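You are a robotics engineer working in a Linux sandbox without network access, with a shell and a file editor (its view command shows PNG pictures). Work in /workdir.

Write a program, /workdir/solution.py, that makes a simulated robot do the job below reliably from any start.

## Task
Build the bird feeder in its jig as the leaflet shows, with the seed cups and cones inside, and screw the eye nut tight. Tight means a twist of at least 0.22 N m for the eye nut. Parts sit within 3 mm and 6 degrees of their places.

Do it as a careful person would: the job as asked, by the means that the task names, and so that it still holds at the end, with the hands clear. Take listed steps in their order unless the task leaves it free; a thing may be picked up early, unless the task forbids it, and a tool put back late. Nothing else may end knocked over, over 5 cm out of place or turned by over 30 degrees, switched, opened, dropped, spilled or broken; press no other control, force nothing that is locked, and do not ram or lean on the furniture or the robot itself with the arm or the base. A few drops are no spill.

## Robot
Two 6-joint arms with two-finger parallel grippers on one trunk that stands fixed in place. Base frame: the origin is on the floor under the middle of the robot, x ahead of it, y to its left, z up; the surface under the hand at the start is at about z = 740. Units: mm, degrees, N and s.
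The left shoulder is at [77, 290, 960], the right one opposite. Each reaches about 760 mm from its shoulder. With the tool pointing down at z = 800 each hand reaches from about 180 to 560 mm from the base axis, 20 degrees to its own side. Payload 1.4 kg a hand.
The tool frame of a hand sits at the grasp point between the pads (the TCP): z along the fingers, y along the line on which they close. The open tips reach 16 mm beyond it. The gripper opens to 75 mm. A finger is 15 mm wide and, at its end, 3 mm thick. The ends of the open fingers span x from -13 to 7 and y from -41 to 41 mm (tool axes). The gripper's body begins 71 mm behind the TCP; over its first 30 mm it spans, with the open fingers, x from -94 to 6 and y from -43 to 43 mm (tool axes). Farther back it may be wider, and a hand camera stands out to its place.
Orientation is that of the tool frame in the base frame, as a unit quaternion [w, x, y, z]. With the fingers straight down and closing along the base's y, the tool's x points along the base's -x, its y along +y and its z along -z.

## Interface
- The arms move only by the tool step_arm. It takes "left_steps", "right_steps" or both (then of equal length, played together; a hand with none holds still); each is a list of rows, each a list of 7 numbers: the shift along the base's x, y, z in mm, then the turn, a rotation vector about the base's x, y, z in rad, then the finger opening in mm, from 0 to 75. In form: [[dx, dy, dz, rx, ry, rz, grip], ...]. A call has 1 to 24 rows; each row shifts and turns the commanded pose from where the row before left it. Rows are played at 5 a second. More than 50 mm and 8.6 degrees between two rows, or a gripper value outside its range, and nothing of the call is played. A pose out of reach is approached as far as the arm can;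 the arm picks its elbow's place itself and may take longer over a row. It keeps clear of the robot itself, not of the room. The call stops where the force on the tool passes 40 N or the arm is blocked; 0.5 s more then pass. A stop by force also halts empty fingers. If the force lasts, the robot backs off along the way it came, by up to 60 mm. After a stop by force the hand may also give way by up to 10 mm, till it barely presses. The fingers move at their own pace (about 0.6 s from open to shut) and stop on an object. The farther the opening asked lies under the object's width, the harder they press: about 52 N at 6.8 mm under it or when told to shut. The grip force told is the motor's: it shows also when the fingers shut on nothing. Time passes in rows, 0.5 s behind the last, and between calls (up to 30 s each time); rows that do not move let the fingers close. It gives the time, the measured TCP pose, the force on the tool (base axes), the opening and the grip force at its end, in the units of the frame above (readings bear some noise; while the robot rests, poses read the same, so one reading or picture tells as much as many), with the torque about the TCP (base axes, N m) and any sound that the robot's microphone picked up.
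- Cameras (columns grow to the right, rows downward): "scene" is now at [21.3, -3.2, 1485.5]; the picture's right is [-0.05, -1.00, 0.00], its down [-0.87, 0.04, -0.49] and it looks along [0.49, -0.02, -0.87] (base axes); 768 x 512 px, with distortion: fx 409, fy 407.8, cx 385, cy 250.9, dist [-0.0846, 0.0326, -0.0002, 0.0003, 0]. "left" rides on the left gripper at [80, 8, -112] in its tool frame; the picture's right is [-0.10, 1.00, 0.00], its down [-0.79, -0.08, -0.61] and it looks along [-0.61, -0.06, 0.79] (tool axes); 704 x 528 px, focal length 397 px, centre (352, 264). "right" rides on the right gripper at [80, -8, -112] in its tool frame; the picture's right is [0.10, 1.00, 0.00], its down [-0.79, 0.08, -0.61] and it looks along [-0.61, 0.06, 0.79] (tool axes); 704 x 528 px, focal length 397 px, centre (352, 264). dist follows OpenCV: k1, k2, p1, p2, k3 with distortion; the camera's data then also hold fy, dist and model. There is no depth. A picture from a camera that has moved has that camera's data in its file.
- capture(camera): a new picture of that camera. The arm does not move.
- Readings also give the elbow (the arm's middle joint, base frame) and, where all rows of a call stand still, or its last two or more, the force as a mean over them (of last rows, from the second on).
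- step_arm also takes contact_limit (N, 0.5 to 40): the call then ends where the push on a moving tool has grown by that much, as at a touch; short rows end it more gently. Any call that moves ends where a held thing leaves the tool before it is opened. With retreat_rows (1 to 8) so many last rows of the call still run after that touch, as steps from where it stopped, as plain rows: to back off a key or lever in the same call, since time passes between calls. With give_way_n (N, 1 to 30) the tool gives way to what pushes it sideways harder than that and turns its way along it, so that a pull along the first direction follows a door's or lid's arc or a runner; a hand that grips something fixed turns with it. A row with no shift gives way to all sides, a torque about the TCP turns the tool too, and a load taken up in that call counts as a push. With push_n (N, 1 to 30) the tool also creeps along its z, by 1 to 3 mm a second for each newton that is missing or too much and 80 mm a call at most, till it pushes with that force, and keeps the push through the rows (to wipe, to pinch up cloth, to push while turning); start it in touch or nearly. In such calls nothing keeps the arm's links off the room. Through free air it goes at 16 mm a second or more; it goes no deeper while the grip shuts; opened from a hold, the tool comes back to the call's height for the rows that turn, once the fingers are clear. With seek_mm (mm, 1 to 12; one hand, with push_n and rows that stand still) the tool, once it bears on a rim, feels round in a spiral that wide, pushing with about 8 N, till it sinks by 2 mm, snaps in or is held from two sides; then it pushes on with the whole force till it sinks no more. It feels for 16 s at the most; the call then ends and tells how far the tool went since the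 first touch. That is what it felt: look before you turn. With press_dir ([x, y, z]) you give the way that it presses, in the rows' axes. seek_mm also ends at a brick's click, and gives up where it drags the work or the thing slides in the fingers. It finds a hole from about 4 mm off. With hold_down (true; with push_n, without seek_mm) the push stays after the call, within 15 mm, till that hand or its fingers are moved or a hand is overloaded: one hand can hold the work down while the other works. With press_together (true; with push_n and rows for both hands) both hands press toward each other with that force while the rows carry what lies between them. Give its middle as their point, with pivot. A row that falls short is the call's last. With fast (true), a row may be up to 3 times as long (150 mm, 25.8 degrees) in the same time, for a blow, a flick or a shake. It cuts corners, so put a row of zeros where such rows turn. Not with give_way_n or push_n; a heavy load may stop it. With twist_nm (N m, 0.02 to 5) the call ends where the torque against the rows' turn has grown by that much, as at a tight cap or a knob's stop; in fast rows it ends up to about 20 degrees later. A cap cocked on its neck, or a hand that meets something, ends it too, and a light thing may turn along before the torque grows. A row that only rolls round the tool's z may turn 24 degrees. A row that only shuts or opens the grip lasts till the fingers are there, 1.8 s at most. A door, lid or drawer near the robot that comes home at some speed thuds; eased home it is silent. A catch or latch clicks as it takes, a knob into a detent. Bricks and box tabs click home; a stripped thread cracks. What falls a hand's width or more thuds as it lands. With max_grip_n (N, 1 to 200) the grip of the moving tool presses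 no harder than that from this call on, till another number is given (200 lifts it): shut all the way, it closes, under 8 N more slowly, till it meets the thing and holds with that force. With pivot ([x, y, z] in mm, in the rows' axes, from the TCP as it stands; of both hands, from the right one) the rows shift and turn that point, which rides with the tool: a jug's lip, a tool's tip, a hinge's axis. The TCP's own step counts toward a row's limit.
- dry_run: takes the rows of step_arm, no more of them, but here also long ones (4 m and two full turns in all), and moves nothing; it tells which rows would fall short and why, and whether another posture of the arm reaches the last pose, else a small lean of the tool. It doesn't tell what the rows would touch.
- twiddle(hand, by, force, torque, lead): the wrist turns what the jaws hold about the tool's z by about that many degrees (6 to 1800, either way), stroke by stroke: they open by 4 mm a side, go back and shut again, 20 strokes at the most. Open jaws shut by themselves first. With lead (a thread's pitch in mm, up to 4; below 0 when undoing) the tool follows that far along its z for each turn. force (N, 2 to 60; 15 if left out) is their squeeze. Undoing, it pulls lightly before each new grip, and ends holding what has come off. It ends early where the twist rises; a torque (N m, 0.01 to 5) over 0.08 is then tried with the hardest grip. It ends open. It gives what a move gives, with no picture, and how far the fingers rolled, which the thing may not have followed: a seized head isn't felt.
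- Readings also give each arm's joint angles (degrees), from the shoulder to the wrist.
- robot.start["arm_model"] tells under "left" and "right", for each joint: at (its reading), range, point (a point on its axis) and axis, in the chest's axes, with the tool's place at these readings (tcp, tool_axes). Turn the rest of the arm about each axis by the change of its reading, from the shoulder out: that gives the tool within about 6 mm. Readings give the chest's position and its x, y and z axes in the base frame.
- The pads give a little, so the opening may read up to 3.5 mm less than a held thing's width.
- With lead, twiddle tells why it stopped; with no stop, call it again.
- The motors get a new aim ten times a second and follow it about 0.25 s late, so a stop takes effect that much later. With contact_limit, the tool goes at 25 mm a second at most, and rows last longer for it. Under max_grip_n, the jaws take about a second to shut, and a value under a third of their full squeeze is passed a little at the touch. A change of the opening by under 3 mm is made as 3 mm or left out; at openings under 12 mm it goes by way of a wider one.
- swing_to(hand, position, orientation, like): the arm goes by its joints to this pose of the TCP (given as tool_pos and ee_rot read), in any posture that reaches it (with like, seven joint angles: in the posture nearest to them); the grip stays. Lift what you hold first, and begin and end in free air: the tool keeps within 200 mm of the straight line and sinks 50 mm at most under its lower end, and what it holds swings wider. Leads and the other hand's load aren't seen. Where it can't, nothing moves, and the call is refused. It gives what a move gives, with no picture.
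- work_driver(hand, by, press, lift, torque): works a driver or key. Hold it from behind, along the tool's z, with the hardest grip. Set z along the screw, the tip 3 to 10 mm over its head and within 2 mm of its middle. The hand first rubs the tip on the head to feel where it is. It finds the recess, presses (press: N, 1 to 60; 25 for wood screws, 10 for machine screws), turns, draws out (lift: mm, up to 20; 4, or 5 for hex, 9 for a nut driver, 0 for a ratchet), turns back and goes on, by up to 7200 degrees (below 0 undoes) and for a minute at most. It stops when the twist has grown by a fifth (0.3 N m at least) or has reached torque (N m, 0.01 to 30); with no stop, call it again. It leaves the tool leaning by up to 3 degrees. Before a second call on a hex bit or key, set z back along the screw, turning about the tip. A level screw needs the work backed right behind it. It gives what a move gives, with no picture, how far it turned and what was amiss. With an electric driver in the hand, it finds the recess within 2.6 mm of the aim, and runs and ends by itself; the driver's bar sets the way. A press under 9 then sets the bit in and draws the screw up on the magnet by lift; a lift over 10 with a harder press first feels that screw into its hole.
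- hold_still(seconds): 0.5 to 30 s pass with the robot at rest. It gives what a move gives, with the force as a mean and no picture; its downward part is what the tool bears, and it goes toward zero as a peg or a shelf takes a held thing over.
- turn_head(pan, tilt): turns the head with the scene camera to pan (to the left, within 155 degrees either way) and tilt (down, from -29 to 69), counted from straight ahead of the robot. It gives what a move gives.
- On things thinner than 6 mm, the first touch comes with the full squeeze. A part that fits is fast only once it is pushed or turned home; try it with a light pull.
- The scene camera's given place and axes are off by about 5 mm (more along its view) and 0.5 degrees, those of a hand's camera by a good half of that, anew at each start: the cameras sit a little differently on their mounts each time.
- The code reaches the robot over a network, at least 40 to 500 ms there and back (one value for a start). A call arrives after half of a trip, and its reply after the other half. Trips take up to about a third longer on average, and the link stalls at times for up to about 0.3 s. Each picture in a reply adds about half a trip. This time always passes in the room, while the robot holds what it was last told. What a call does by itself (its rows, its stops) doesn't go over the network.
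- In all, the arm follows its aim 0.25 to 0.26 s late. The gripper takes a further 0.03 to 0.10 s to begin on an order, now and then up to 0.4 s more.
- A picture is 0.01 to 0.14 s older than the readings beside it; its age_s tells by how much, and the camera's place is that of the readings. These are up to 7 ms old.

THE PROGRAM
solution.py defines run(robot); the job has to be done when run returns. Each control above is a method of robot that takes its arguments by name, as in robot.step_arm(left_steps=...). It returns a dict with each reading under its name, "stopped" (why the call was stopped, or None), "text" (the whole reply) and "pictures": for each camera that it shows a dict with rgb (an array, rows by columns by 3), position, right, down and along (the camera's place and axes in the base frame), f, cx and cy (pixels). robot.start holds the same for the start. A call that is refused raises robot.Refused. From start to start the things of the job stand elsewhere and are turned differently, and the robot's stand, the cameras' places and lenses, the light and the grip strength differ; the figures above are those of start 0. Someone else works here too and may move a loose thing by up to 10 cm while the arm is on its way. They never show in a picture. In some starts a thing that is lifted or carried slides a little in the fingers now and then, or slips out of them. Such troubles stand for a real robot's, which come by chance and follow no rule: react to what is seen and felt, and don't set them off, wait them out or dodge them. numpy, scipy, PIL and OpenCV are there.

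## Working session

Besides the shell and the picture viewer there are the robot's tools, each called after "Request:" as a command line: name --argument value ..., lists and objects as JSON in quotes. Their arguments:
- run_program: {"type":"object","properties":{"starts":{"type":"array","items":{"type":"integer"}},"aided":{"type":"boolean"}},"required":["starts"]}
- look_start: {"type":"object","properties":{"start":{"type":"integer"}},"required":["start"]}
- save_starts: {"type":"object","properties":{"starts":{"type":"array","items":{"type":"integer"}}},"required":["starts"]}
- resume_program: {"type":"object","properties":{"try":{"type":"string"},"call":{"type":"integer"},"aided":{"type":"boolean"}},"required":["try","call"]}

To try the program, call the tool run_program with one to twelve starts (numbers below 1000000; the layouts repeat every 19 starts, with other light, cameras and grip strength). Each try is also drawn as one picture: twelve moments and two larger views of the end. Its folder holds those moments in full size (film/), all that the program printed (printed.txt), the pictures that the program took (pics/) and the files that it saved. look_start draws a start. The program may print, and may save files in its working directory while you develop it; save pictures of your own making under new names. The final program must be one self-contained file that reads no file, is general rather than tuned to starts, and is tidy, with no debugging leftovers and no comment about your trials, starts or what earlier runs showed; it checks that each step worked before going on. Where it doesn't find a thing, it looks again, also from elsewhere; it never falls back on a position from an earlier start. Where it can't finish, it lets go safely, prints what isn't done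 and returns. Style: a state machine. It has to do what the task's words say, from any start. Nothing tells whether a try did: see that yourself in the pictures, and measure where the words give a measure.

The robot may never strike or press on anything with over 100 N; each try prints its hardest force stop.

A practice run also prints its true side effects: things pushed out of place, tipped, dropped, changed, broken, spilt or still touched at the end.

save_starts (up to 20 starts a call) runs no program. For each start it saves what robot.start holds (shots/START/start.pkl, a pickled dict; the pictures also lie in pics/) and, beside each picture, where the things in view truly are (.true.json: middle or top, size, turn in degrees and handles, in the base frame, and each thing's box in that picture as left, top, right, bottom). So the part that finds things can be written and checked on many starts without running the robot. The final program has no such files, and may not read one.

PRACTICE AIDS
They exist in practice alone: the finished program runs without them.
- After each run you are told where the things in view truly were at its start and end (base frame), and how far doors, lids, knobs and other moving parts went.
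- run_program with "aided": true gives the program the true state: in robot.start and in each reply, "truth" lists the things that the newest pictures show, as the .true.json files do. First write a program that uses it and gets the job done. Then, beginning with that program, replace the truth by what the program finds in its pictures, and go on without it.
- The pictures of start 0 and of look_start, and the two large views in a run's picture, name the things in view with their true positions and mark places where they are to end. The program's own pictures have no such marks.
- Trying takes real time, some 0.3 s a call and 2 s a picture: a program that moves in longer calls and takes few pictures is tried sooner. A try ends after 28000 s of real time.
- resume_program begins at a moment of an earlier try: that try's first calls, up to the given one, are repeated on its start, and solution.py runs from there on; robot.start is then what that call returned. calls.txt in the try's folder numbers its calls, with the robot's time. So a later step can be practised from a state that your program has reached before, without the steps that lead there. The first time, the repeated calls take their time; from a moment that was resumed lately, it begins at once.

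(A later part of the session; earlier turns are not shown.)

View /workdir/pics/z.png

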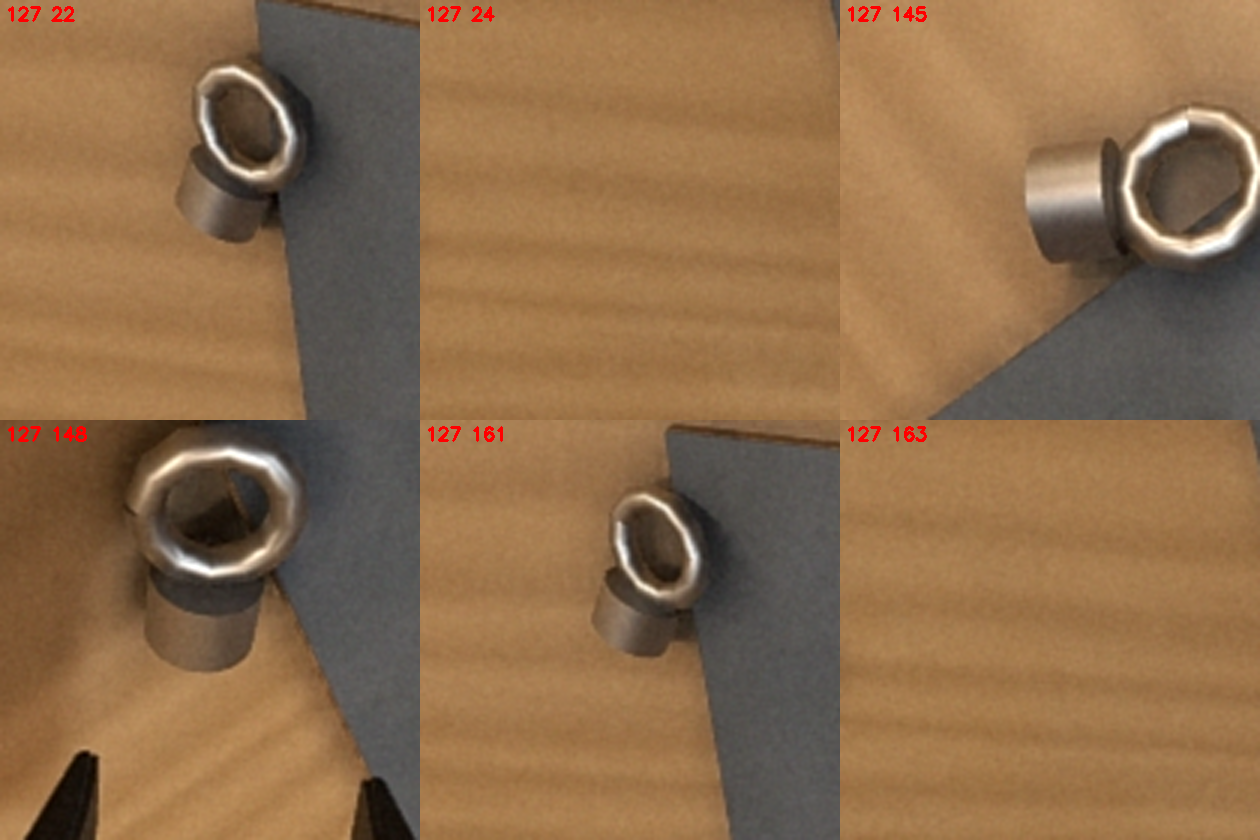

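```bash
cd /workdir; ls; ls src dev | head -150; wc -l src/*.py; cat dev/hook.py; cat dev/mk.sh; cat dev/sm.sh; cat dev/x11.py; cat dev/x14.py
```

```text
__pycache__
bak
dev
pics
runs
shots
solution.py
src
start0
survey
dev:
all.py
ba.py
base0.py
base1.py
cam.py
ed.py
fake.py
finger.pkl
fitpar.py
found_a.pkl
found_b.pkl
hook.py
jl.py
kin.py
ks.py
mk.sh
model.py
mos.py
p1.py
p2.py
p3.py
p4.py
p5.py
p6.py
p7.py
par5.pkl
plot.py
poses5.pkl
sm.sh
st.py
sv.py
t1.py
t10.py
t11.py
t12.py
t13.py
t14.py
t15.py
t16.py
t17.py
t18.py
t19.py
t2.py
t20.py
t21.py
t22.py
t23.py
t24.py
t25.py
t26.py
t27.py
t28.py
t29.py
t3.py
t30.py
t31.py
t32.py
t33.py
t34.py
t35.py
t36.py
t37.py
t38.py
t39.py
t4.py
t40.py
t41.py
t42.py
t43.py
t44.py
t45.py
t46.py
t47.py
t48.py
t49.py
t5.py
t50.py
t51.py
t52.py
t53.py
t54.py
t55.py
t56.py
t57.py
t58.py
t59.py
t6.py
t60.py
t61.py
t62.py
t7.py
t8.py
t9.py
viz.py
x1.py
x10.py
x11.py
x12.py
x13.py
x14.py
x2.py
x3.py
x4.py
x5.py
x6.py
x7.py
x8.py
x9.py
xb.py
zoom.py

src:
a_head.py
b_shapes.py
c_arm.py
d_kit.py
e_drive.py
f_vision.py
g_find.py
g_world.py
h_plan.py
i_hands.py
j_build.py
   103 src/a_head.py
   169 src/b_shapes.py
   123 src/c_arm.py
   196 src/d_kit.py
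   201 src/e_drive.py
   246 src/f_vision.py
   315 src/g_find.py
   277 src/g_world.py
   377 src/h_plan.py
   462 src/i_hands.py
   328 src/j_build.py
  2797 total


# ---- development only
import pickle, time, traceback, resource
np.set_printoptions(precision=2, suppress=True, linewidth=220)
LOG = {'calls': [], 'looks': [], 'snaps': {}}
WALL = {}
class Rec:
    def __init__(s, robot): s._r = robot; s.start = robot.start; s.Refused = robot.Refused; s.n = 0; s.last = robot.start
    def __getattr__(s, name):
        def f(**k):
            t = time.time(); r = getattr(s._r, name)(**k); s.n += 1; WALL[name] = WALL.get(name, 0) + time.time() - t
            if 'left_tool_pos' in r: s.last = r
            LOG['calls'].append((s.n, name, k, {a: b for a, b in r.items() if a != 'pictures'}))
            if r.get('stopped'): print('   [%d] stopped:' % s.n, r['stopped'])
            elif 'out of reach' in r.get('text', ''): print('   [%d] OUT OF REACH' % s.n)
            if 'heard:' in r.get('text', ''): print('   [%d] heard:' % s.n, r['text'].split('heard:')[1][:60].strip())
            return r
        return f
def note(*a): print('   ' + ' '.join(str(np.round(x, 1)) if isinstance(x, (np.ndarray, float)) else str(x) for x in a))
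def tell(self, tag):
    e = self.errors()
    note(tag, (e[0] if not self.seat.reach else e.ravel()), 'tilt', axes_along(self.way).T @ twist_between(self.home, self.part.pose)[3:] * 57.3, 'F', self.arm.force)
Fitting.tell = tell
_capture = World.capture
def capture(self, camera):
    v = _capture(self, camera); v.n = self.robot.n; v.camera = camera; return v
World.capture = capture
_look = World.look
VERBOSE = True
def look(self, arms, part=None, hoped=()):
    before = {a: a.camera() for a in arms}; pre = part and (part.holder.pose @ part.in_hand if part.holder else part.pose)
    out = _look(self, arms, part, hoped); views = self.views
    txt = ''
    for k, (a, v) in enumerate(views.items()):
        e = twist_between(before[a][0], v.pose)
        txt += ' %s#%d d%.1f/%.1f' % (a.hand[0], v.n, np.linalg.norm(e[:3]), np.degrees(np.linalg.norm(e[3:])))
    if part: txt += ' | %s s%.2f' % (np.round(twist_between(pre, part.pose) * [1, 1, 1, 57.3, 57.3, 57.3], 1), self.support)
    if VERBOSE: print('      look' + txt)
    LOG['looks'].append(dict(views=[(v.n, v.camera, v.pose) for v in views.values()], kit=self.kit,
        parts=[(p.kind.name, p.pose, p is part) for p in self.parts], arms={a.hand: (a.q, a.pose, a.width, a.mount, a.state.copy()) for a in self.drive.arms},
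        before={a.hand: before[a][:2] for a in arms}))
    return out
World.look = look
_best_guess = best_guess
def best_guess(*a):
    s, p = _best_guess(*a); p.score = s; return s, p
def dump(): pickle.dump(LOG, open('log.pkl', 'wb'))
def run(robot):
    t = time.time()
    try: main(Rec(robot))
    except Exception: print(traceback.format_exc())
    print('wall %.0f' % (time.time() - t), {k: round(v) for k, v in WALL.items()}, 'cpu %.0f' % time.process_time(), 'MB', resource.getrusage(0).ru_maxrss // 1024)
    dump()
KINDS = {k.name: k for k in (PERCH, CUP, CONE, GABLE, RAIL, BEAM, SLAT, BOARD, BEAD, NUT)}
SEATS = [s for step in LEAFLET_STEPS for s in step]
def snapshot(w):
    return pickle.dumps(dict(n=w.robot.n, kit=w.kit, arms=[dict(a.__dict__) for a in w.drive.arms], extra=w.tints, missing=[k.name for k in w.missing],
        parts=[dict(p.__dict__, shape=None, kind=p.kind.name, seat=p.seat and SEATS.index(p.seat) + 1, holder=p.holder and p.holder.hand) for p in w.parts]))
def restore(w, blob):
    S = pickle.loads(blob); w.set_kit(S['kit']); w.robot.n = S['n']; w.tints = S['extra']; w.missing = [KINDS[k] for k in S['missing']]
    for a, d in zip(w.drive.arms, S['arms']):
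        if len(d['state']) == 21:
            s = d.pop('state'); d.pop('cov'); a.state = np.r_[s[:6] - sag(d['q']), np.zeros(12), s[12:15], 0, 0, 0, s[15:]]; a.cov = a.cov.copy(); a.cov[:6, :6] /= 9; a.cov[18:21, 18:21] /= 9
        a.__dict__.update(d)
    w.parts = []
    for d in S['parts']:
        k = KINDS[d['kind']]; p = Part(k.shape, d['pose']); p.__dict__.update(d, shape=k.shape, kind=k, seat=d['seat'] and SEATS[d['seat'] - 1], holder=d['holder'] and w.drive.arms[HANDS.index(d['holder'])]); p.gripped = p.in_hand if p.gripped is None else p.gripped; w.parts.append(p)
def where(w, p): return (inverse(w.kit) @ p.pose)[:3, 3].round().astype(int)
def wrap(name, before=None, after=None):
    old = getattr(Builder, name)
    def new(self, *a):
        t = time.process_time()
        if before: before(self)
        out = old(self, *a)
        if after: after(self, out, time.process_time() - t)
        return out
    new.__name__ = name; setattr(Builder, name, new)
def snap(b): LOG['snaps'][b.robot.n] = snapshot(b.world)
def planned(b, out, t):
    if out is None or out.__name__ in ('make_way', 'choose', 'reach_nut'): return
    leg = b.leg; h = leg.first if out.__name__ == 'take' else leg.second
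    note('==' if out.__name__ == 'take' else '--', out.__name__, b.part.kind.name, where(b.world, b.part), 'for', SEATS.index(b.seat), 'call', b.robot.n, 'cost %.1f' % leg.cost, h.arm.hand,
         'g', h.grasp[:3, 3], 'z', leg.first.pose[:3, 2], leg.second.pose[:3, 2], 'stop', leg.second.stop, 'sl %.0f' % slack(h.arm.joints(leg.second.pose)),
         'BLOCKER' if b.blocked else 'HANDOVER' if leg.taker else '' if leg.second is leg.last else 'RELAY', '%.0fs' % t)
wrap('choose', snap, planned); wrap('make_way', None, planned); wrap('carry', snap, planned)
wrap('search', None, lambda b, out, t: note('survey', [(p.kind.name[-5:], round(float(getattr(p, 'score', 0)), 1), *map(int, where(b.world, p)), round(np.degrees(np.arccos(p.pose[2, 2].clip(-1, 1))))) for p in b.world.strays()], 'missing', [k.name for k in b.world.missing], '%.0fs' % t))
#!/bin/bash
cd /workdir; cat "$@" > solution.py; python3 -c "
import runpy; g=runpy.run_path('solution.py'); assert 'run' in g; print('ok')"; python3 -m pyflakes solution.py 2>/dev/null | grep -i undefined; true
#!/bin/bash
# short view of a run's log
grep -E "==|--|Trouble|END|pressed|DEV|heard|stopped|REACH|Error|tight\.|built|Not done|^wall" $1/printed.txt | sed -E 's/ +/ /g; s/ g \[[^]]*\]//; s/ F \[.*//; s/stopped in row.*hand\)://' | cut -c1-${2:-150} | uniq
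def main(robot):
    b = Builder(robot)
    wrap('reach_nut', snap); wrap('run_down', snap); wrap('tighten', snap); wrap('survey', snap)
    b.run(b.wake)
def main(robot):
    b = Builder(robot)
    wrap('survey', snap)
    seats = Builder.open_seats
    Builder.open_seats = lambda self: [s for s in seats(self) if s.kind in (CUP, CONE, NUT)]
    Builder.reach_nut = lambda self: self.finish
    Builder.MOST_TROUBLES = 2
    b.run(b.wake)
```

```bash
cd /workdir; cat src/j_build.py
```

```text
# ---------------------------------------------------------------- the job

def survey_pose(target):
    x = 0.5 * target[0] + 110
    tilt = np.degrees(np.arctan2(target[0] - x + 95, 380)) - 20
    return shift(x, target[1], 980) @ turn(Y, 180 - tilt)


class Builder:
    """The state machine; each state does one thing and returns the next state."""

    MOST_TROUBLES, MOST_ROUNDS, MOST_STROKES = 8, 30, 70

    def __init__(self, robot):
        self.robot = robot
        self.drive = Drive(robot)
        self.world = World(robot, self.drive)
        self.hands = Hands(self.drive, self.world)
        self.seat = self.part = self.leg = self.fitting = self.screwing = self.blocked = self.just_seen = None
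        self.scans, self.troubles, self.rounds, self.tight = [], 0, 0, False

    def run(self, state):
        while state:
            try:
                state = state()
            except (Trouble, self.robot.Refused) as trouble:
                print(f"Trouble: {trouble}.")
                self.troubles += 1
                if self.leg:
                    self.leg.first.arm.handicap += 0.7
                state = self.recover if self.troubles <= self.MOST_TROUBLES else self.finish

    def open_seats(self):
        taken = [part.seat for part in self.world.parts]
        return [seat for step in LEAFLET_STEPS for seat in step if seat not in taken]

    # ---- finding things

    def wake(self):
        self.hands.park_both()
        for pan, tilt in ((0, 60), (0, 52), (15, 60), (-15, 60), (0, 68)):
            if self.world.find_kit(self.world.capture("scene")):
                for arm in self.drive.arms:
                    self.world.calibrate_mount(arm)
                return self.survey
            self.robot.turn_head(pan=pan, tilt=tilt)
        print("The jig was not found.")
        return self.finish

    def table_places(self, step):
        places = apply(self.world.kit, np.array(list(itertools.product(range(-215, 160, step), range(-560, 560, step), [0]))))
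        floor = self.world.floor()
        return np.c_[places[:, :2], floor.heights[floor.cells(places)] + 10]

    def scan_from(self, arm):
        self.world.look([arm])
        self.scans.append(self.world.scan(self.world.views[arm], arm.hand))

    def survey(self):
        """Looks over the whole table."""
        world, hands = self.world, self.hands
        hands.park_both()
        view = world.capture("scene")
        view.cov = spread(8, 1.5)
        world.locate(view, world.bodies())
        self.scans = [world.scan(view, "scene")]
        for arm, x in itertools.product(self.drive.arms, (-110, 100)):
            if hands.try_go(arm, survey_pose(apply(world.kit, np.array([x, -SIDE[arm.hand] * 280, 0])))):
                self.scan_from(arm)
        world.confirm(self.scans)
        return self.search

    def search(self):
        """Looks for the missing parts in the pictures; then also from nearby, where one may be or least has been seen."""
        world, places, visited = self.world, self.table_places(20), np.zeros((0, 3))
        for attempt in range(10):
            guess = world.take_stock(self.scans, self.table_places(5), 1 + 8 * (attempt % 2))
            if not world.missing:
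                break
            neighbours = np.linalg.norm(places[:, None, :2] - places[:, :2], axis=2) < 70
            unseen = neighbours @ np.exp(-2 * sum(scan.sharpness(places) for scan in self.scans))
            targets = ([apply(guess.pose, guess.shape.centre)] if guess else []) + list(places[np.argsort(-unseen)])
            target = next(each for each in targets if np.linalg.norm(visited - each, axis=1).min(initial=np.inf) > 60)
            visited = np.vstack([visited, target])
            for arm in self.drive.arms[::1 if target[1] > 0 else -1]:
                if self.hands.watch(arm, target + SPHERE[:40] * (30, 30, 4), Z, distances=(230, 300, 380)):
                    self.scan_from(arm)
                    break
        self.scans = []
        return self.choose

    # ---- planning

    def grasps(self, kind):
        """The grasps of a kind; after troubles their costs are blurred, so that another one gets its turn."""
        poses, widths, costs = kind.grasps
        return [poses, widths, costs + 1.5 * self.troubles * RNG.random(len(costs))]

    def source(self, part, room):
        corners = apply(part.pose, part.shape.corners)
        pose = moved(part.pose, np.clip(room.ground(corners) - corners[:, 2].min(), 0, 2) * Z)
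        return Spot(room, part.kind, self.grasps(part.kind), [pose], part.way, max(part.travel, 6))

    def target(self, room, grasps):
        seat, kit = self.seat, self.world.kit
        nose = shift(*seat.nose)
        poses = [kit @ seat.pose @ nose @ turn(X, -roll) @ turn(Z, spin) @ inverse(nose) for roll in seat.rolls for spin in seat.spins]
        costs = np.repeat(0.25 * np.abs(seat.rolls), len(seat.spins))
        return Spot(room, seat.kind, grasps, poses, kit[:3, :3] @ seat.way, seat.travel, (4, 2), seat.stops, costs)

    def free_places(self, part, rests=None):
        """Where the part can be laid without being in the way of the perches or of the part that it has blocked."""
        kit = self.world.kit
        kept = [Body(PERCH.shape, kit @ moved(seat.pose, -40 * seat.way)) for seat in self.open_seats() if seat.kind is PERCH]
        places = self.world.floor([part], kept).free_places(part.kind, rests or part.kind.rests, kit)
        return [(cost + self.rounds * RNG.random(), pose) for cost, pose in places
                if not self.blocked or self.nearness(self.blocked, Body(part.shape, pose)) > 20]

    def nearness(self, leg, body):
        return min(hold.nearness(self.seat.kind.shape, body) for hold in (leg.first, leg.last))

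    def candidates(self):
        """The loose parts that suit the seat, the nearest to the jig first.

        That one is the only choice if it lies on the jig, or is a slat, which the growing roof would shut in.
        """
        offsets = {part: abs((inverse(self.world.kit) @ part.pose)[:2, 3]).max()
                   for part in self.world.loose() if part.kind is self.seat.kind}
        parts = sorted(offsets, key=offsets.get)
        return parts[:1] if parts and (offsets[parts[0]] < 110 or parts[0].kind is SLAT and self.troubles < 3) else parts

    def detour(self, part, source, room, target):
        """A first leg for a part that no hand can bring straight to its seat: to the other hand, or to the mat."""
        arms = self.drive.arms
        finders = (lambda: best_relay(arms, source, room, self.free_places(part), target),
                   lambda: best_handover(arms, source, room, target))
        return next(filter(None, (finder() for finder in finders[::-1 if part.kind.long else 1])), None)

    def choose(self):
        """Picks the next seat of the leaflet, and the part and hold that suit it best."""
        world, arms, seats = self.world, self.drive.arms, self.open_seats()
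        if not seats:
            return self.reach_nut
        if seats[0] is not self.seat:
            self.seat, self.troubles, self.rounds = seats[0], 0, 0
            arms[0].handicap = arms[1].handicap = 0.0
        self.count_round()
        self.blocked, self.leg, world.margin = None, None, 3.0 / (1 + self.troubles)
        parts = self.candidates()
        if not parts:
            raise Trouble(f"no {self.seat.kind.name} is in sight")
        target = self.target(world.room(None, parts if len(parts) == 1 else ()), self.grasps(self.seat.kind))
        for part in parts:
            leg = best_transfer(arms, self.source(part, world.room(None, [part])), target, self.leg.cost - 5 if self.leg else 22)
            if leg:
                self.part, self.leg = part, leg
        return self.take if self.leg and self.leg.cost < 9 else self.make_way

    def make_way(self):
        """Plans as if no other part lay about; if one is then in the way, it is put aside first."""
        world, arms, direct = self.world, self.drive.arms, self.leg
        rooms = [world.room(None, [part, *world.strays()]) for part in self.candidates()]
        options = [(part, self.source(part, room), room) for part, room in zip(self.candidates(), rooms)]
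        target = self.target(rooms[0], self.grasps(self.seat.kind))
        finders = (lambda part, source, room: best_transfer(arms, source, target, direct.cost - 4 if direct else 22),
                   lambda part, source, room: self.detour(part, source, room, target),
                   lambda part, source, room: best_relay(arms, source, room, self.free_places(part)))
        plans = ((finder(*option), option[0]) for finder in finders[:1 if direct else 3] for option in options)
        leg, part = next((plan for plan in plans if plan[0]), (direct, self.part))
        if not leg:
            raise Trouble(f"no way was found to take the {self.seat.kind.name}")
        blockers = [other for other in world.strays() if other is not part and self.nearness(leg, other) < world.margin + 1]
        if leg is direct or not blockers:
            self.leg, self.part = leg, part
            return self.take
        self.blocked = leg
        for blocker in blockers:
            room = world.room(None, [blocker])
            aside = best_relay(arms, self.source(blocker, room), room, self.free_places(blocker))
            if aside:
                self.leg, self.part = aside, blocker
                return self.take
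        self.blocked = None
        if not direct:
            raise Trouble(f"the {blockers[0].kind.name} is in the way and can't be moved")
        return self.take

    def count_round(self):
        self.rounds += 1
        if self.rounds > self.MOST_ROUNDS:
            self.troubles = self.MOST_TROUBLES
            raise Trouble(f"the {self.seat.kind.name} gets no nearer to its seat")

    def carry(self):
        """Decides where the part in hand goes next, as it is truly held."""
        self.count_round()
        part, arms = self.part, self.drive.arms
        room = self.world.room(None, [part])
        held, self.leg = InHand(part, arms), None
        if not self.blocked and self.troubles % 3 != 2:
            self.leg = best_transfer(arms, held, self.target(room, held.grasps), 40)
            if self.leg:
                return self.fit
            self.leg = self.detour(part, held, room, self.target(room, self.grasps(part.kind)))
        self.leg = self.leg or self.way_down(part)
        return self.hand_over if self.leg.taker else self.set_down

    def way_down(self, part):
        """A leg that ends with a held part on the mat; if it can't be laid in a way that it rests in, then as it hangs."""
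        arms, room = self.drive.arms, self.world.room(None, [part])
        for rests in (part.kind.rests, [frame(axes=part.pose[:3, :3])]):
            leg = best_relay(arms, InHand(part, arms), room, self.free_places(part, rests))
            if leg:
                return leg
        raise Trouble(f"the {part.kind.name} can't be put anywhere as it is held")

    # ---- doing

    def take(self):
        hold, noted = self.leg.first, self.part.pose
        if self.part in self.world.strays() and self.part is not self.just_seen:
            self.hands.inspect(self.part, hold.arm)
            self.just_seen = self.part
            if max(gap(noted, self.part.pose)) > 6:
                return self.choose
        if not self.hands.grasp(self.part, hold):
            self.drive.set_grip(hold.arm, AJAR)
            return self.choose
        self.hands.lift(self.part, hold)
        return self.carry

    def hand_over(self):
        self.hands.hand_over(self.part, self.leg.second, self.leg.taker)
        return self.carry

    def set_down(self):
        self.hands.set_down(self.part, self.leg.second)
        self.troubles += self.troubles % 3 == 2
        return self.choose

    def fit(self):
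        part, hold = self.part, self.leg.second
        eyes = self.hands.bring(part, hold, self.world.kit[:3, :3] @ self.seat.way)
        self.hands.see(eyes, part)
        if part.kind is CUP:
            self.world.sort_ends(part)
        if max(gap(hold.grasp, inverse(part.in_hand))) > 4:
            return self.carry
        self.fitting = Fitting(self.hands, part, self.seat, hold, eyes)
        self.fitting.run()
        part.travel, part.way = self.seat.travel, self.fitting.way
        self.hands.let_go(part, hold)
        return self.check

    def check(self):
        if not self.fitting.seated():
            raise Trouble(f"the {self.part.kind.name} is not quite in its seat")
        self.drive.set_grip(self.fitting.arm, AJAR)
        print(f"Put in: {self.part.kind.name}.")
        return self.choose

    def reach_nut(self):
        nut = next(part for part in self.world.parts if part.kind is NUT)
        self.screwing = Screwing(self.hands, nut)
        self.screwing.approach()
        return self.run_down

    def run_down(self):
        if self.screwing.strokes > self.MOST_STROKES:
            raise Trouble("the eye nut does not come down the rod")
        return self.run_down if self.screwing.run_down() else self.tighten

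    def tighten(self):
        if not self.screwing.tighten():
            return self.run_down
        if self.screwing.height() > NUT_HOME + 3:
            raise Trouble("the eye nut binds before it is down")
        self.tight = True
        print("The eye nut is tight.")
        return self.finish

    # ---- ending

    def back_out(self, arm):
        """Gets a hand into free air; it keeps the part that it holds."""
        part = self.hands.held(arm)
        if part and arm.width < EMPTY:
            self.world.lose(part)
        elif not part and arm.grip == 0:
            self.drive.set_grip(arm, arm.width + 14)
        self.hands.leave(arm)
        if not self.hands.held(arm):
            self.drive.set_grip(arm, AJAR)

    def recover(self):
        """Goes on from what the hands still hold, or else from a new look at the table."""
        for arm in self.drive.arms:
            self.back_out(arm)
        return self.carry if self.part and self.part.holder else self.survey if self.world.kit is not None else self.wake

    def lay_aside(self, arm):
        part = self.hands.held(arm)
        if part:
            self.hands.set_down(part, self.way_down(part).second)

    def lower(self, arm):
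        """Lowers a part that could not be laid aside till it touches, and opens the hand."""
        part = self.hands.held(arm)
        if part:
            self.hands.exits[arm] = [arm.pose]
            with contextlib.suppress(Trouble):
                self.drive.line(arm, moved(arm.pose, (TABLE_HEIGHT - arm.pose[2, 3]) * Z), contact_limit=10)
            self.world.lose(part)
            self.back_out(arm)

    def finish(self):
        """Leaves the hands empty and clear of the feeder, and tells what is not done."""
        self.blocked = None
        for action, arm in itertools.product((self.back_out, self.lay_aside, self.lower, self.hands.park, self.hands.park), self.drive.arms):
            try:
                action(arm)
            except (Trouble, self.robot.Refused) as trouble:
                print(f"Trouble: {trouble}.")
        left = [f"put in the {seat.kind.name}" for seat in self.open_seats()] + ["tighten the eye nut"] * (not self.tight)
        print("Not done: " + "; ".join(left) + "." if left else "The bird feeder is built.")
        return None
```

```bash
cd /workdir; cat src/i_hands.py
```

```text
# ---------------------------------------------------------------- the hands' moves

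def axes_along(way):
    first = unit(np.cross(Y, way))
    return np.array([first, np.cross(way, first), way]).T


class Hands:
    """Moves that keep clear of what the world holds."""

    def __init__(self, drive, world):
        self.drive, self.world = drive, world
        self.exits = {arm: [] for arm in drive.arms}

    def held(self, arm):
        return next((part for part in self.world.parts if part.holder is arm), None)

    def load(self, arm):
        part = self.held(arm)
        return part and (part.shape, part.in_hand)

    def try_go(self, arm, pose):
        room, load = self.world.room(arm), self.load(arm)
        postures = room.clearance(arm, pose, arm.width, load) >= 2 and route(room, arm, arm.joints(pose), arm.width, load)
        if postures:
            self.drive.sweep(arm, postures)
        return bool(postures)

    def park(self, arm):
        return any(abs(arm.q - q).max() < 4 or self.try_go(arm, arm.pose_at(q)) for q in PARKED)

    def park_both(self):
        return [self.park(arm) for arm in self.drive.arms * 2]

    def go(self, arm, pose, *coming):
        """Brings the tool to the pose; the other arm makes room for that and for the poses that are to come."""
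        other = self.drive.other(arm)
        crowded = Room([], (), arm_skin(other, other.pose, other.width))
        if min(crowded.clearance(arm, goal, 75, self.load(arm)) for goal in (pose, *coming)) < FREE or not self.try_go(arm, pose):
            if not (self.park(other) and self.try_go(arm, pose) or self.park_both() and self.try_go(arm, pose)):
                raise Trouble("no way was found for the arm")

    def watch(self, arm, points, side, ignore=(), coming=(), **span):
        """Puts the hand where its camera sees most of the points, best along the side; returns whether it is there."""
        target = points.mean(0)
        poses = np.vstack([viewpoints(arm, target, **span), arm.pose[None]])
        cameras, q = poses @ arm.mount, arm.joints(poses)
        sight = target - cameras[:, :3, 3]
        bound = (1.5 * (1 - abs(unit(sight) @ side)) ** 2 + np.linalg.norm(sight, axis=1) / 200 + np.exp(-slack(q) / 8)
                 + np.linalg.norm(q - arm.q, axis=1) / 300 + RNG.random(len(q)) * 0.1)
        bound[-1] -= 0.4
        bound[(poses[:, 2, :3] @ HAND_HULL.T).min(1) + poses[:, 2, 3] < OVER_STRAYS] = np.inf
        room = self.world.room(arm, coming=coming)
        hiders = [body for body in self.world.bodies()[:-2] if body not in ignore]
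        other = self.drive.other(arm)
        hiders.append(Body(gripper(round(other.width)), coming[-1] if coming else other.pose))
        costs = np.full(len(poses), np.inf)
        for k in np.argsort(bound):
            if bound[k] >= costs.min() or np.isfinite(costs).sum() > 60:
                break
            if room.clearance(arm, poses[k], arm.width) >= FREE:
                seen = in_picture(cameras[k], points, hiders + [Body(gripper(round(arm.width), False), poses[k])])
                costs[k] = bound[k] - 2 * np.log(seen.mean() + 1e-3)
        return any(k == len(poses) - 1 or self.try_go(arm, poses[k]) for k in np.argsort(costs)[:3] if costs[k] < 9)

    def see(self, arms, part, hoped=()):
        if part.holder and part.holder.width < EMPTY:
            raise Trouble(f"the {part.kind.name} has slipped out")
        if not self.world.look(arms, part, hoped):
            raise Trouble(f"the {part.kind.name} is not seen where it should be")

    def leave(self, arm):
        """Goes back out of a tight place the way that was noted for it."""
        while self.exits[arm]:
            self.drive.line(arm, *self.exits[arm], pace=7)
            self.exits[arm] = []

    def see_where(self, eyes, part):
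        """Looks at a part that is to be grasped."""
        if not part.holder:
            self.world.expect_resting(part)
        self.see(eyes, part)

    def inspect(self, part, arm):
        """Looks at a part that lies about from a safe height, since it may have been moved; at a cup, for its seeds too."""
        for eye in (arm, self.drive.other(arm)):
            if self.watch(eye, apply(part.pose, part.shape.skin[::5]), part.pose[:3, 2] if part.kind is CUP else Z, [part]):
                self.see_where([eye], part)
                if part.kind is not CUP or self.world.sort_ends(part):
                    return

    def reach(self, part, hold):
        """Brings the open fingers round the part; returns the grasp on it, or None if it lies too far off for this hold."""
        drive, arm, giver = self.drive, hold.arm, part.holder
        grasp = hold.grasp if giver else inverse(part.pose) @ hold.pose
        back, eyes, share = twist_between(hold.pose, hold.empty_out), [arm, giver] if giver else [arm], 1.0
        if not giver:
            self.go(arm, hold.empty_out, hold.pose)
        elif not self.try_go(arm, hold.empty_out):
            raise Trouble("no way was found for the second hand")
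        drive.set_grip(arm, hold.opening)
        self.exits[arm] = [hold.empty_out]
        while share > 0.3 and not self.world.shows(arm, part):
            share *= 0.7
            self.world.look([arm])
            drive.line(arm, nudged(hold.pose, back * share), contact_limit=15)
        self.see_where(eyes, part)
        goal = part.pose @ grasp
        mm, degrees = gap(goal, hold.pose)
        if mm > 3 or degrees > 3:
            room = self.world.room(None, [part])
            if mm > 15 or degrees > 15 or min(room.clearance(arm, nudged(goal, back * k / 4), hold.opening) for k in range(5)) < 0:
                self.leave(arm)
                return None
        self.exits[arm] = [nudged(goal, back)]
        drive.line(arm, nudged(goal, back * share), nudged(goal, back * 6 / np.linalg.norm(back[:3])), contact_limit=15)
        self.see_where(eyes, part)
        for rows in (4, 2, 2, 2):
            drive.settle(arm, part.pose @ grasp, rows)
            if np.linalg.norm((inverse(arm.pose) @ part.pose @ grasp)[:3, 3] / (2.2, 2.5, 1.3)) < 1:
                break
        return grasp

    def grasp(self, part, hold):
        """Takes hold of a part; returns False if it lies too far off for this hold."""
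        arm, grasp = hold.arm, self.reach(part, hold)
        if grasp is None:
            return False
        offset = twist_between(np.eye(4), inverse(arm.pose) @ part.pose @ grasp)
        self.drive.set_grip(arm, 0, max_grip_n=part.kind.squeeze)
        note("shut", offset * [1, 1, 1, 57, 57, 57], arm.width, hold.width, arm.force)
        if not max(hold.width - 5, EMPTY) < arm.width < hold.width + 3:
            self.drive.set_grip(arm, hold.opening)
            raise Trouble(f"the fingers missed the {part.kind.name}")
        part.grip(arm, nudged(np.eye(4), offset * (1, 0, 1, 0, 1, 0)) @ inverse(grasp))
        self.exits[arm] = []
        return True

    def lift(self, part, hold):
        arm = part.holder
        self.exits[arm] = [nudged(arm.pose, twist_between(hold.pose, hold.corner)), hold.outside(arm.pose, True)]
        part.travel, part.way = 0.0, -Z
        self.leave(arm)
        self.see([arm], part)

    def let_go(self, part, hold):
        """Opens the fingers round a part that rests or is held by the other hand, and draws the hand back."""
        arm = hold.arm
        self.drive.relax(arm)
        self.world.refresh()
        if part.holder is arm:
            part.holder = None
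        self.exits[arm] = [hold.outside(arm.pose, False)]
        self.drive.set_grip(arm, hold.opening)
        self.leave(arm)

    def hand_over(self, part, giver, taker):
        self.go(giver.arm, giver.pose)
        if self.grasp(part, taker):
            self.let_go(part, giver)
            self.see([taker.arm, giver.arm], part)
        idle = self.drive.other(part.holder)
        self.drive.set_grip(idle, AJAR)
        self.park(idle)

    def bring(self, part, hold, way):
        """Carries a held part to just before its place; returns the arms whose cameras see it there."""
        arm, other = hold.arm, self.drive.other(hold.arm)
        self.go(arm, hold.loaded_out, hold.pose)
        before = hold.corner @ part.in_hand
        side = unit(np.cross(way, (arm.pose @ arm.mount)[:3, 3] - before[:3, 3]))
        watched = self.watch(other, apply(before, part.shape.skin[::5]), side, [part], (hold.pose, hold.corner))
        return [arm, other] if watched else [arm]

    def set_down(self, part, hold):
        arm = hold.arm
        self.go(arm, hold.loaded_out, hold.pose)
        self.exits[arm] = [arm.pose]
        for height in (12, 4):
            self.world.look([arm], part)
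            self.drive.line(arm, moved(hold.part, height * Z) @ inverse(part.in_hand), contact_limit=15)
        self.drive.glide(arm, moved(hold.part, -2 * Z) @ inverse(part.in_hand), 5)
        self.let_go(part, hold)
        part.pose = moved(hold.part, -hold.stop * Z)
        self.see_where([arm], part)
        self.drive.set_grip(arm, AJAR)


class Fitting:
    """Leads a part into its seat, and measures how far it is from home."""

    def __init__(self, hands, part, seat, hold, eyes):
        self.hands, self.drive, self.world = hands, hands.drive, hands.world
        self.part, self.seat, self.hold, self.eyes, self.arm = part, seat, hold, eyes, hold.arm
        self.way = self.world.kit[:3, :3] @ seat.way
        self.home = moved(hold.part, self.way * hold.stop)
        self.nose = apply(self.world.kit @ seat.pose, np.array(seat.nose, float))
        self.feet = self.nose + np.outer(SIGNS, (self.world.kit @ seat.pose)[:3, 0]) * seat.reach

    def tool(self, short, offset=np.zeros(6)):
        """The tool's pose with the part that far short of home, and off by a twist about its nose."""
        pose = nudged(self.home, lever(self.home[:3, 3] - self.nose) @ offset)
        return moved(pose, -self.way * short) @ inverse(self.part.in_hand)

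    def errors(self):
        """For the two feet, how far they are from home: across the way twice, and along it."""
        self.world.refresh()
        return (apply(self.part.pose @ inverse(self.home), self.feet) - self.feet) @ axes_along(self.way)

    def short(self):
        return -self.errors()[:, 2].min()

    def aside(self, mm):
        """The twist that moves the feet across the way in two directions, and against each other, by so many mm."""
        return np.r_[axes_along(self.way)[:, :2] @ mm[:2], self.way * mm[2] / max(self.seat.reach, 60)]

    def push(self, force):
        """The strain with which the hand pushes the part along its way."""
        return self.arm.strain(self.nose - self.way * self.short(), self.way * force)

    def rub(self, gate, radius):
        """Sets the part on the rim, and rubs it round in a spiral so that it may drop in."""
        rows = np.arange(44)
        angles = RNG.uniform(0, 2 * np.pi, 2) + RNG.choice(SIGNS) * np.outer(rows, (0.62, 0.4))
        sizes = radius * np.interp(rows, (0, 6, 36, 43), (0, 0.3, 1, 0.2))
        offsets = sizes[:, None] * np.c_[np.cos(angles[:, 0]), np.sin(angles[:, 0]), 0.5 * np.sin(angles[:, 1])]
        shorts = gate + np.interp(rows, (0, 8, 43), (2, -1.5, -2.5))
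        self.drive.rub(self.arm, [self.tool(short, self.aside(offset)) for short, offset in zip(shorts, offsets)],
                       np.outer((rows / 8).clip(0, 1), self.push(2)))

    def past(self, gate):
        """Whether the part is seen to be well past the gate."""
        self.hands.see(self.eyes, self.part)
        self.tell("seen ")
        return self.short() < gate - 2.2

    def enter(self, gate):
        """Gets the part past a gate; where it meets the rim instead, it is lifted and tried again."""
        depth = max(gate - 4.5, self.hold.stop - 1)
        for attempt in range(12):
            if attempt:
                self.drive.settle(self.arm, self.tool(gate + 3), 3)
            self.hands.see(self.eyes, self.part)
            self.drive.settle(self.arm, self.tool(gate + 2.5), int(abs(self.short() - gate - 2.5) / 3) + 2)
            self.tell("hover")
            if attempt % 3:
                self.rub(gate, min(2 + 0.4 * attempt, 4.5))
                self.tell("rub  ")
            self.drive.glide(self.arm, self.tool(depth), 3 if attempt % 3 else 8, self.push(1.5))
            self.tell("down ")
            if self.short() < gate - 1 and self.past(gate):
                return
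        raise Trouble(f"the {self.part.kind.name} did not go in")

    def advance(self, goal, beyond=0.0):
        """Leads the part on till it is that far short of home; the less it moves, the more it is pushed and jiggled."""
        force = 0.0
        while force < 15 and self.short() > goal + 1.2:
            short = self.short()
            step = min(short - goal + beyond, 3 if force else 14)
            self.drive.glide(self.arm, self.tool(short - step, self.aside(RNG.normal(0, force / 12, 3))), int(step / 2) + 2, self.push(force))
            self.tell("push %.0f" % force)
            if short - self.short() < 0.5 * min(step, short - goal):
                force += 3 + force / 4
        if force:
            self.drive.glide(self.arm, self.tool(self.short()))

    def regrip(self):
        """Takes a part that is partly in farther back, so that the hand can push it the rest of the way."""
        arm, part = self.arm, self.part
        self.drive.relax(arm)
        self.drive.set_grip(arm, self.hold.opening)
        goal = moved(arm.pose, -self.way * (self.hold.stop + 1))
        for _ in range(3):
            self.drive.settle(arm, goal, 4)
            if gap(arm.pose, goal)[0] < 1.5:
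                break
        self.drive.set_grip(arm, 0)
        part.grip(arm, inverse(arm.pose) @ part.pose)
        self.hands.see(self.eyes, part)

    def run(self):
        arm, seat, stop = self.arm, self.seat, self.hold.stop
        before = self.tool(seat.travel + 5 + 0.03 * seat.reach)
        self.hands.exits[arm] = [before, arm.pose]
        self.drive.line(arm, before, contact_limit=15)
        for gate in seat.gates:
            if gate < seat.travel:
                self.advance(gate + 4)
            if gate > stop and self.short() > gate - 2.2:
                self.enter(gate)
        if stop and abs(self.way[2]) < 0.5:
            self.advance(stop)
            if not self.past(seat.travel - 8):
                raise Trouble(f"the {self.part.kind.name} sticks on its way in")
            self.regrip()
            stop = 0
        self.advance(stop, 0.0 if stop else 1.5)
        if not stop:
            self.drive.glide(arm, self.tool(-0.5), 2, self.push(4))
            self.tell("home ")

    def misfit(self):
        """Looks how far a part that has been let go is from its seat, as a share of what is allowed."""
        part = self.part
        part.cov = spread(1.5, 3 if part.kind is SLAT else 1.5)
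        self.hands.see(self.eyes, part, [self.nearest_home()])
        self.home = self.nearest_home()
        part.pose = blend(self.home, spread(3, 4), part.pose, part.cov)
        self.tell("END  ")
        middles = [apply(pose, part.shape.centre) for pose in (part.pose, self.home)]
        return max(self.short() / 2.4, np.linalg.norm(middles[0] - middles[1]) / 3.2, gap(part.pose, self.home)[1] / 5.5)

    def nearest_home(self):
        part = self.part
        home = min((self.world.kit @ self.seat.pose @ twin for twin in part.kind.twins), key=lambda pose: gap(pose, part.pose)[1])
        return unspun(home, part.pose) if part.kind.round or part.kind is NUT else home

    def press(self):
        """Pushes a part that has been let go home with the tips of the shut fingers; returns whether they could get there."""
        arm, drive, room = self.arm, self.drive, self.world.room(self.arm, [self.part])
        skin, tool = apply(self.home, self.part.shape.skin), self.home @ inverse(self.part.in_hand)
        backs = [moved(tool, -self.way * distance) for distance in np.arange(0, 80, 0.5)]
        touch = next((pose for pose in backs if gripper(0).distance(apply(inverse(pose), skin)).min() > 0), backs[-1])
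        over, outside = moved(touch, -self.way * (self.short() + 8)), arm.pose
        if (min(room.clearance(arm, pose, 0) for pose in (touch, over)) < 0
                or not passable(self.world.room(arm), arm, arm.q, arm.joints(over), 0, None, 3)):
            return False
        drive.set_grip(arm, 0)
        self.hands.exits[arm] = [over, outside]
        drive.sweep(arm, [arm.joints(over)], 12)
        self.world.look([arm])
        drive.settle(arm, over)
        drive.glide(arm, moved(touch, self.way), 8, arm.strain(apply(touch, 16 * Z), 6 * self.way))
        note("pressed", twist_between(touch, arm.pose)[:3] @ axes_along(self.way), arm.force)
        self.hands.leave(arm)
        drive.set_grip(arm, self.hold.opening)
        self.part.pose = nudged(self.part.pose, twist_between(self.part.pose, self.home) / 2)
        return True

    def seated(self):
        """Whether the part that has been let go is in its seat, if need be after pressing it; it is then noted there."""
        part = self.part
        for presses in range(3):
            misfit = self.misfit()
            if misfit < (0.55, 0.8, 1)[presses] or presses == 2 or misfit > 5 or part.kind not in PRESSABLE or not self.press():
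                break
        if misfit < 1:
            part.seat, part.pose, part.traced = self.seat, self.home, part.kind is not CONE
        return misfit < 1


class Screwing:
    """Turns the eye nut down the rod in strokes: the leaning hand swings round the rod, lets go and swings back.

    TIGHT is the twist to be read at the wrist; it allows for the joints' friction.
    """

    OPENING, LIGHT_GRIP, TIGHT = 50, 15, 0.5

    def __init__(self, hands, nut):
        self.hands, self.drive, self.world, self.nut = hands, hands.drive, hands.world, nut
        self.arm, self.lean, self.first, self.last = self.plan()
        self.azimuth, self.strokes = (self.first + self.last) / 2, 0

    def height(self):
        return (inverse(self.world.kit) @ self.nut.pose)[2, 3]

    def spin(self):
        return np.degrees(np.arctan2(*(inverse(self.world.kit) @ self.nut.pose)[1::-1, 0]))

    def tool(self, lean, azimuth, height):
        return self.world.kit @ shift(z=height + EYE) @ turn(Z, azimuth) @ turn(Y, 180 - lean) @ shift(1, 0, -7.5)

    def plan(self):
        """The arm, its lean, and the azimuths between which it swings."""
        room, azimuths, options = self.world.room(None, [self.nut]), np.arange(-140, 141, 10), []
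        for arm, lean in itertools.product(self.drive.arms, range(20, 70, 5)):
            tools = np.array([[self.tool(lean, azimuth, height) for azimuth in azimuths] for height in (ROD_TOP, NUT_HOME)])
            costs = stretch(slack(arm.joints(tools)).min(0) - 4) + (lean / 45) ** 2
            costs += [cramp(room.clearance(arm, tool, self.OPENING) - 5) if cost < 9 else 0 for tool, cost in zip(tools[1], costs)]
            options += [(costs[k:k + count + 1].max() + 15 / count, arm, lean, azimuths[k + count], azimuths[k])
                        for count in (9, 18) for k in range(len(azimuths) - count)]
        cost, *choice = min(options, key=lambda option: option[0])
        if cost > 15:
            raise Trouble("no hand can turn the eye nut")
        return choice

    def see(self):
        """Looks at the nut; returns by how many degrees it is off from where the hand has turned it."""
        expected, self.nut.cov = self.spin(), spread(0.7, (1.5, 1.5, 7))
        self.hands.see([self.arm], self.nut, [self.nut.pose @ turn(Z, angle) for angle in range(30, 180, 30)])
        note("nut", (inverse(self.world.kit) @ self.nut.pose)[:3, 3], self.spin(), expected)
        self.nut.pose = self.world.kit @ shift(z=self.height()) @ turn(Z, self.spin())
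        return abs((self.spin() - expected + 90) % 180 - 90)

    def swing(self, end, pace, sink=0.0, **options):
        """Swings the hand to an azimuth, by pace degrees a row."""
        count = int(abs(end - self.azimuth) / pace) + 3
        speed = np.minimum(np.minimum(np.arange(1, count + 1), np.arange(count, 0, -1)) / 3, 1)
        tools = [self.tool(self.lean, self.azimuth + share * (end - self.azimuth), self.height() - sink)
                 for share in np.cumsum(speed) / speed.sum()]
        try:
            self.drive.follow(self.arm, self.arm.joints(np.array(tools)), **options)
        finally:
            self.azimuth = end + np.degrees(twist_between(tools[-1], self.arm.pose)[5])
            self.hands.exits[self.arm] = [self.arm.pose @ shift(z=-35)]

    def approach(self):
        arm, goal = self.arm, self.tool(self.lean, self.azimuth, self.height())
        self.hands.park(self.drive.other(arm))
        out = self.world.room(arm).way_out(arm, goal, (-goal[:3, 2], -goal[:3, 2] * (1, 1, 0.3)), self.OPENING, None, 0)
        self.drive.set_grip(arm, self.OPENING)
        self.hands.go(arm, goal @ shift(z=-35) if out is None else out)
        self.see()
        self.hands.exits[arm] = [arm.pose]
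        self.drive.line(arm, self.tool(self.lean, self.azimuth, self.height()), contact_limit=15)

    def take_hold(self, squeeze):
        """Swings back till the pads meet the eye squarely, flat or across, and shuts them."""
        start = self.first + 8 - (self.first + 8 - self.spin()) % 90
        self.swing(start, 8)
        if self.strokes % 4 == 0 or squeeze > self.LIGHT_GRIP:
            self.drive.settle(self.arm, self.tool(self.lean, start, self.height()))
        self.drive.set_grip(self.arm, 0, max_grip_n=squeeze)
        self.strokes += 1
        note("shut", self.arm.width, self.arm.force, self.arm.moment * 100)
        if self.arm.width < EMPTY:
            raise Trouble("the fingers missed the eye nut")
        return start

    def let_go(self, start):
        """Opens the fingers after a stroke that began at this azimuth; returns how far the nut has stayed behind."""
        note("turned", self.azimuth - start, self.arm.width, self.arm.force, self.arm.moment * 100)
        self.nut.pose = self.nut.pose @ turn(Z, self.azimuth - start) @ shift(z=THREAD_PITCH * (self.azimuth - start) / 360)
        self.drive.relax(self.arm)
        self.drive.set_grip(self.arm, self.OPENING)
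        return self.see()

    def run_down(self):
        """One stroke with a grip too light to harm the thread; returns whether the nut still runs freely."""
        start = self.take_hold(self.LIGHT_GRIP)
        try:
            self.swing(self.last, 6, 0.6, twist_nm=0.2)
            free = self.arm.moment[2] < 0.22
        except Trouble:
            free = False
        return self.let_go(start) < 12 and free

    def tighten(self):
        """One stroke with the hardest grip, in steps too small to strip the thread; returns whether the nut is tight."""
        start = aim = self.take_hold(200)
        while self.arm.moment[2] < self.TIGHT and aim > self.last - 8:
            aim -= 0.7 + (self.TIGHT - self.arm.moment[2]) / STIFFNESS[3:].max()
            self.drive.follow(self.arm, [self.arm.joints(self.tool(self.lean, aim, self.height()))] * 2)
            self.azimuth = aim + np.degrees(twist_between(self.tool(self.lean, aim, self.height()), self.arm.pose)[5])
            note("tighten", aim, self.azimuth, self.arm.width, self.arm.force, self.arm.moment * 100)
        tight = self.arm.moment[2] >= self.TIGHT
        self.let_go(start)
        return tight
```

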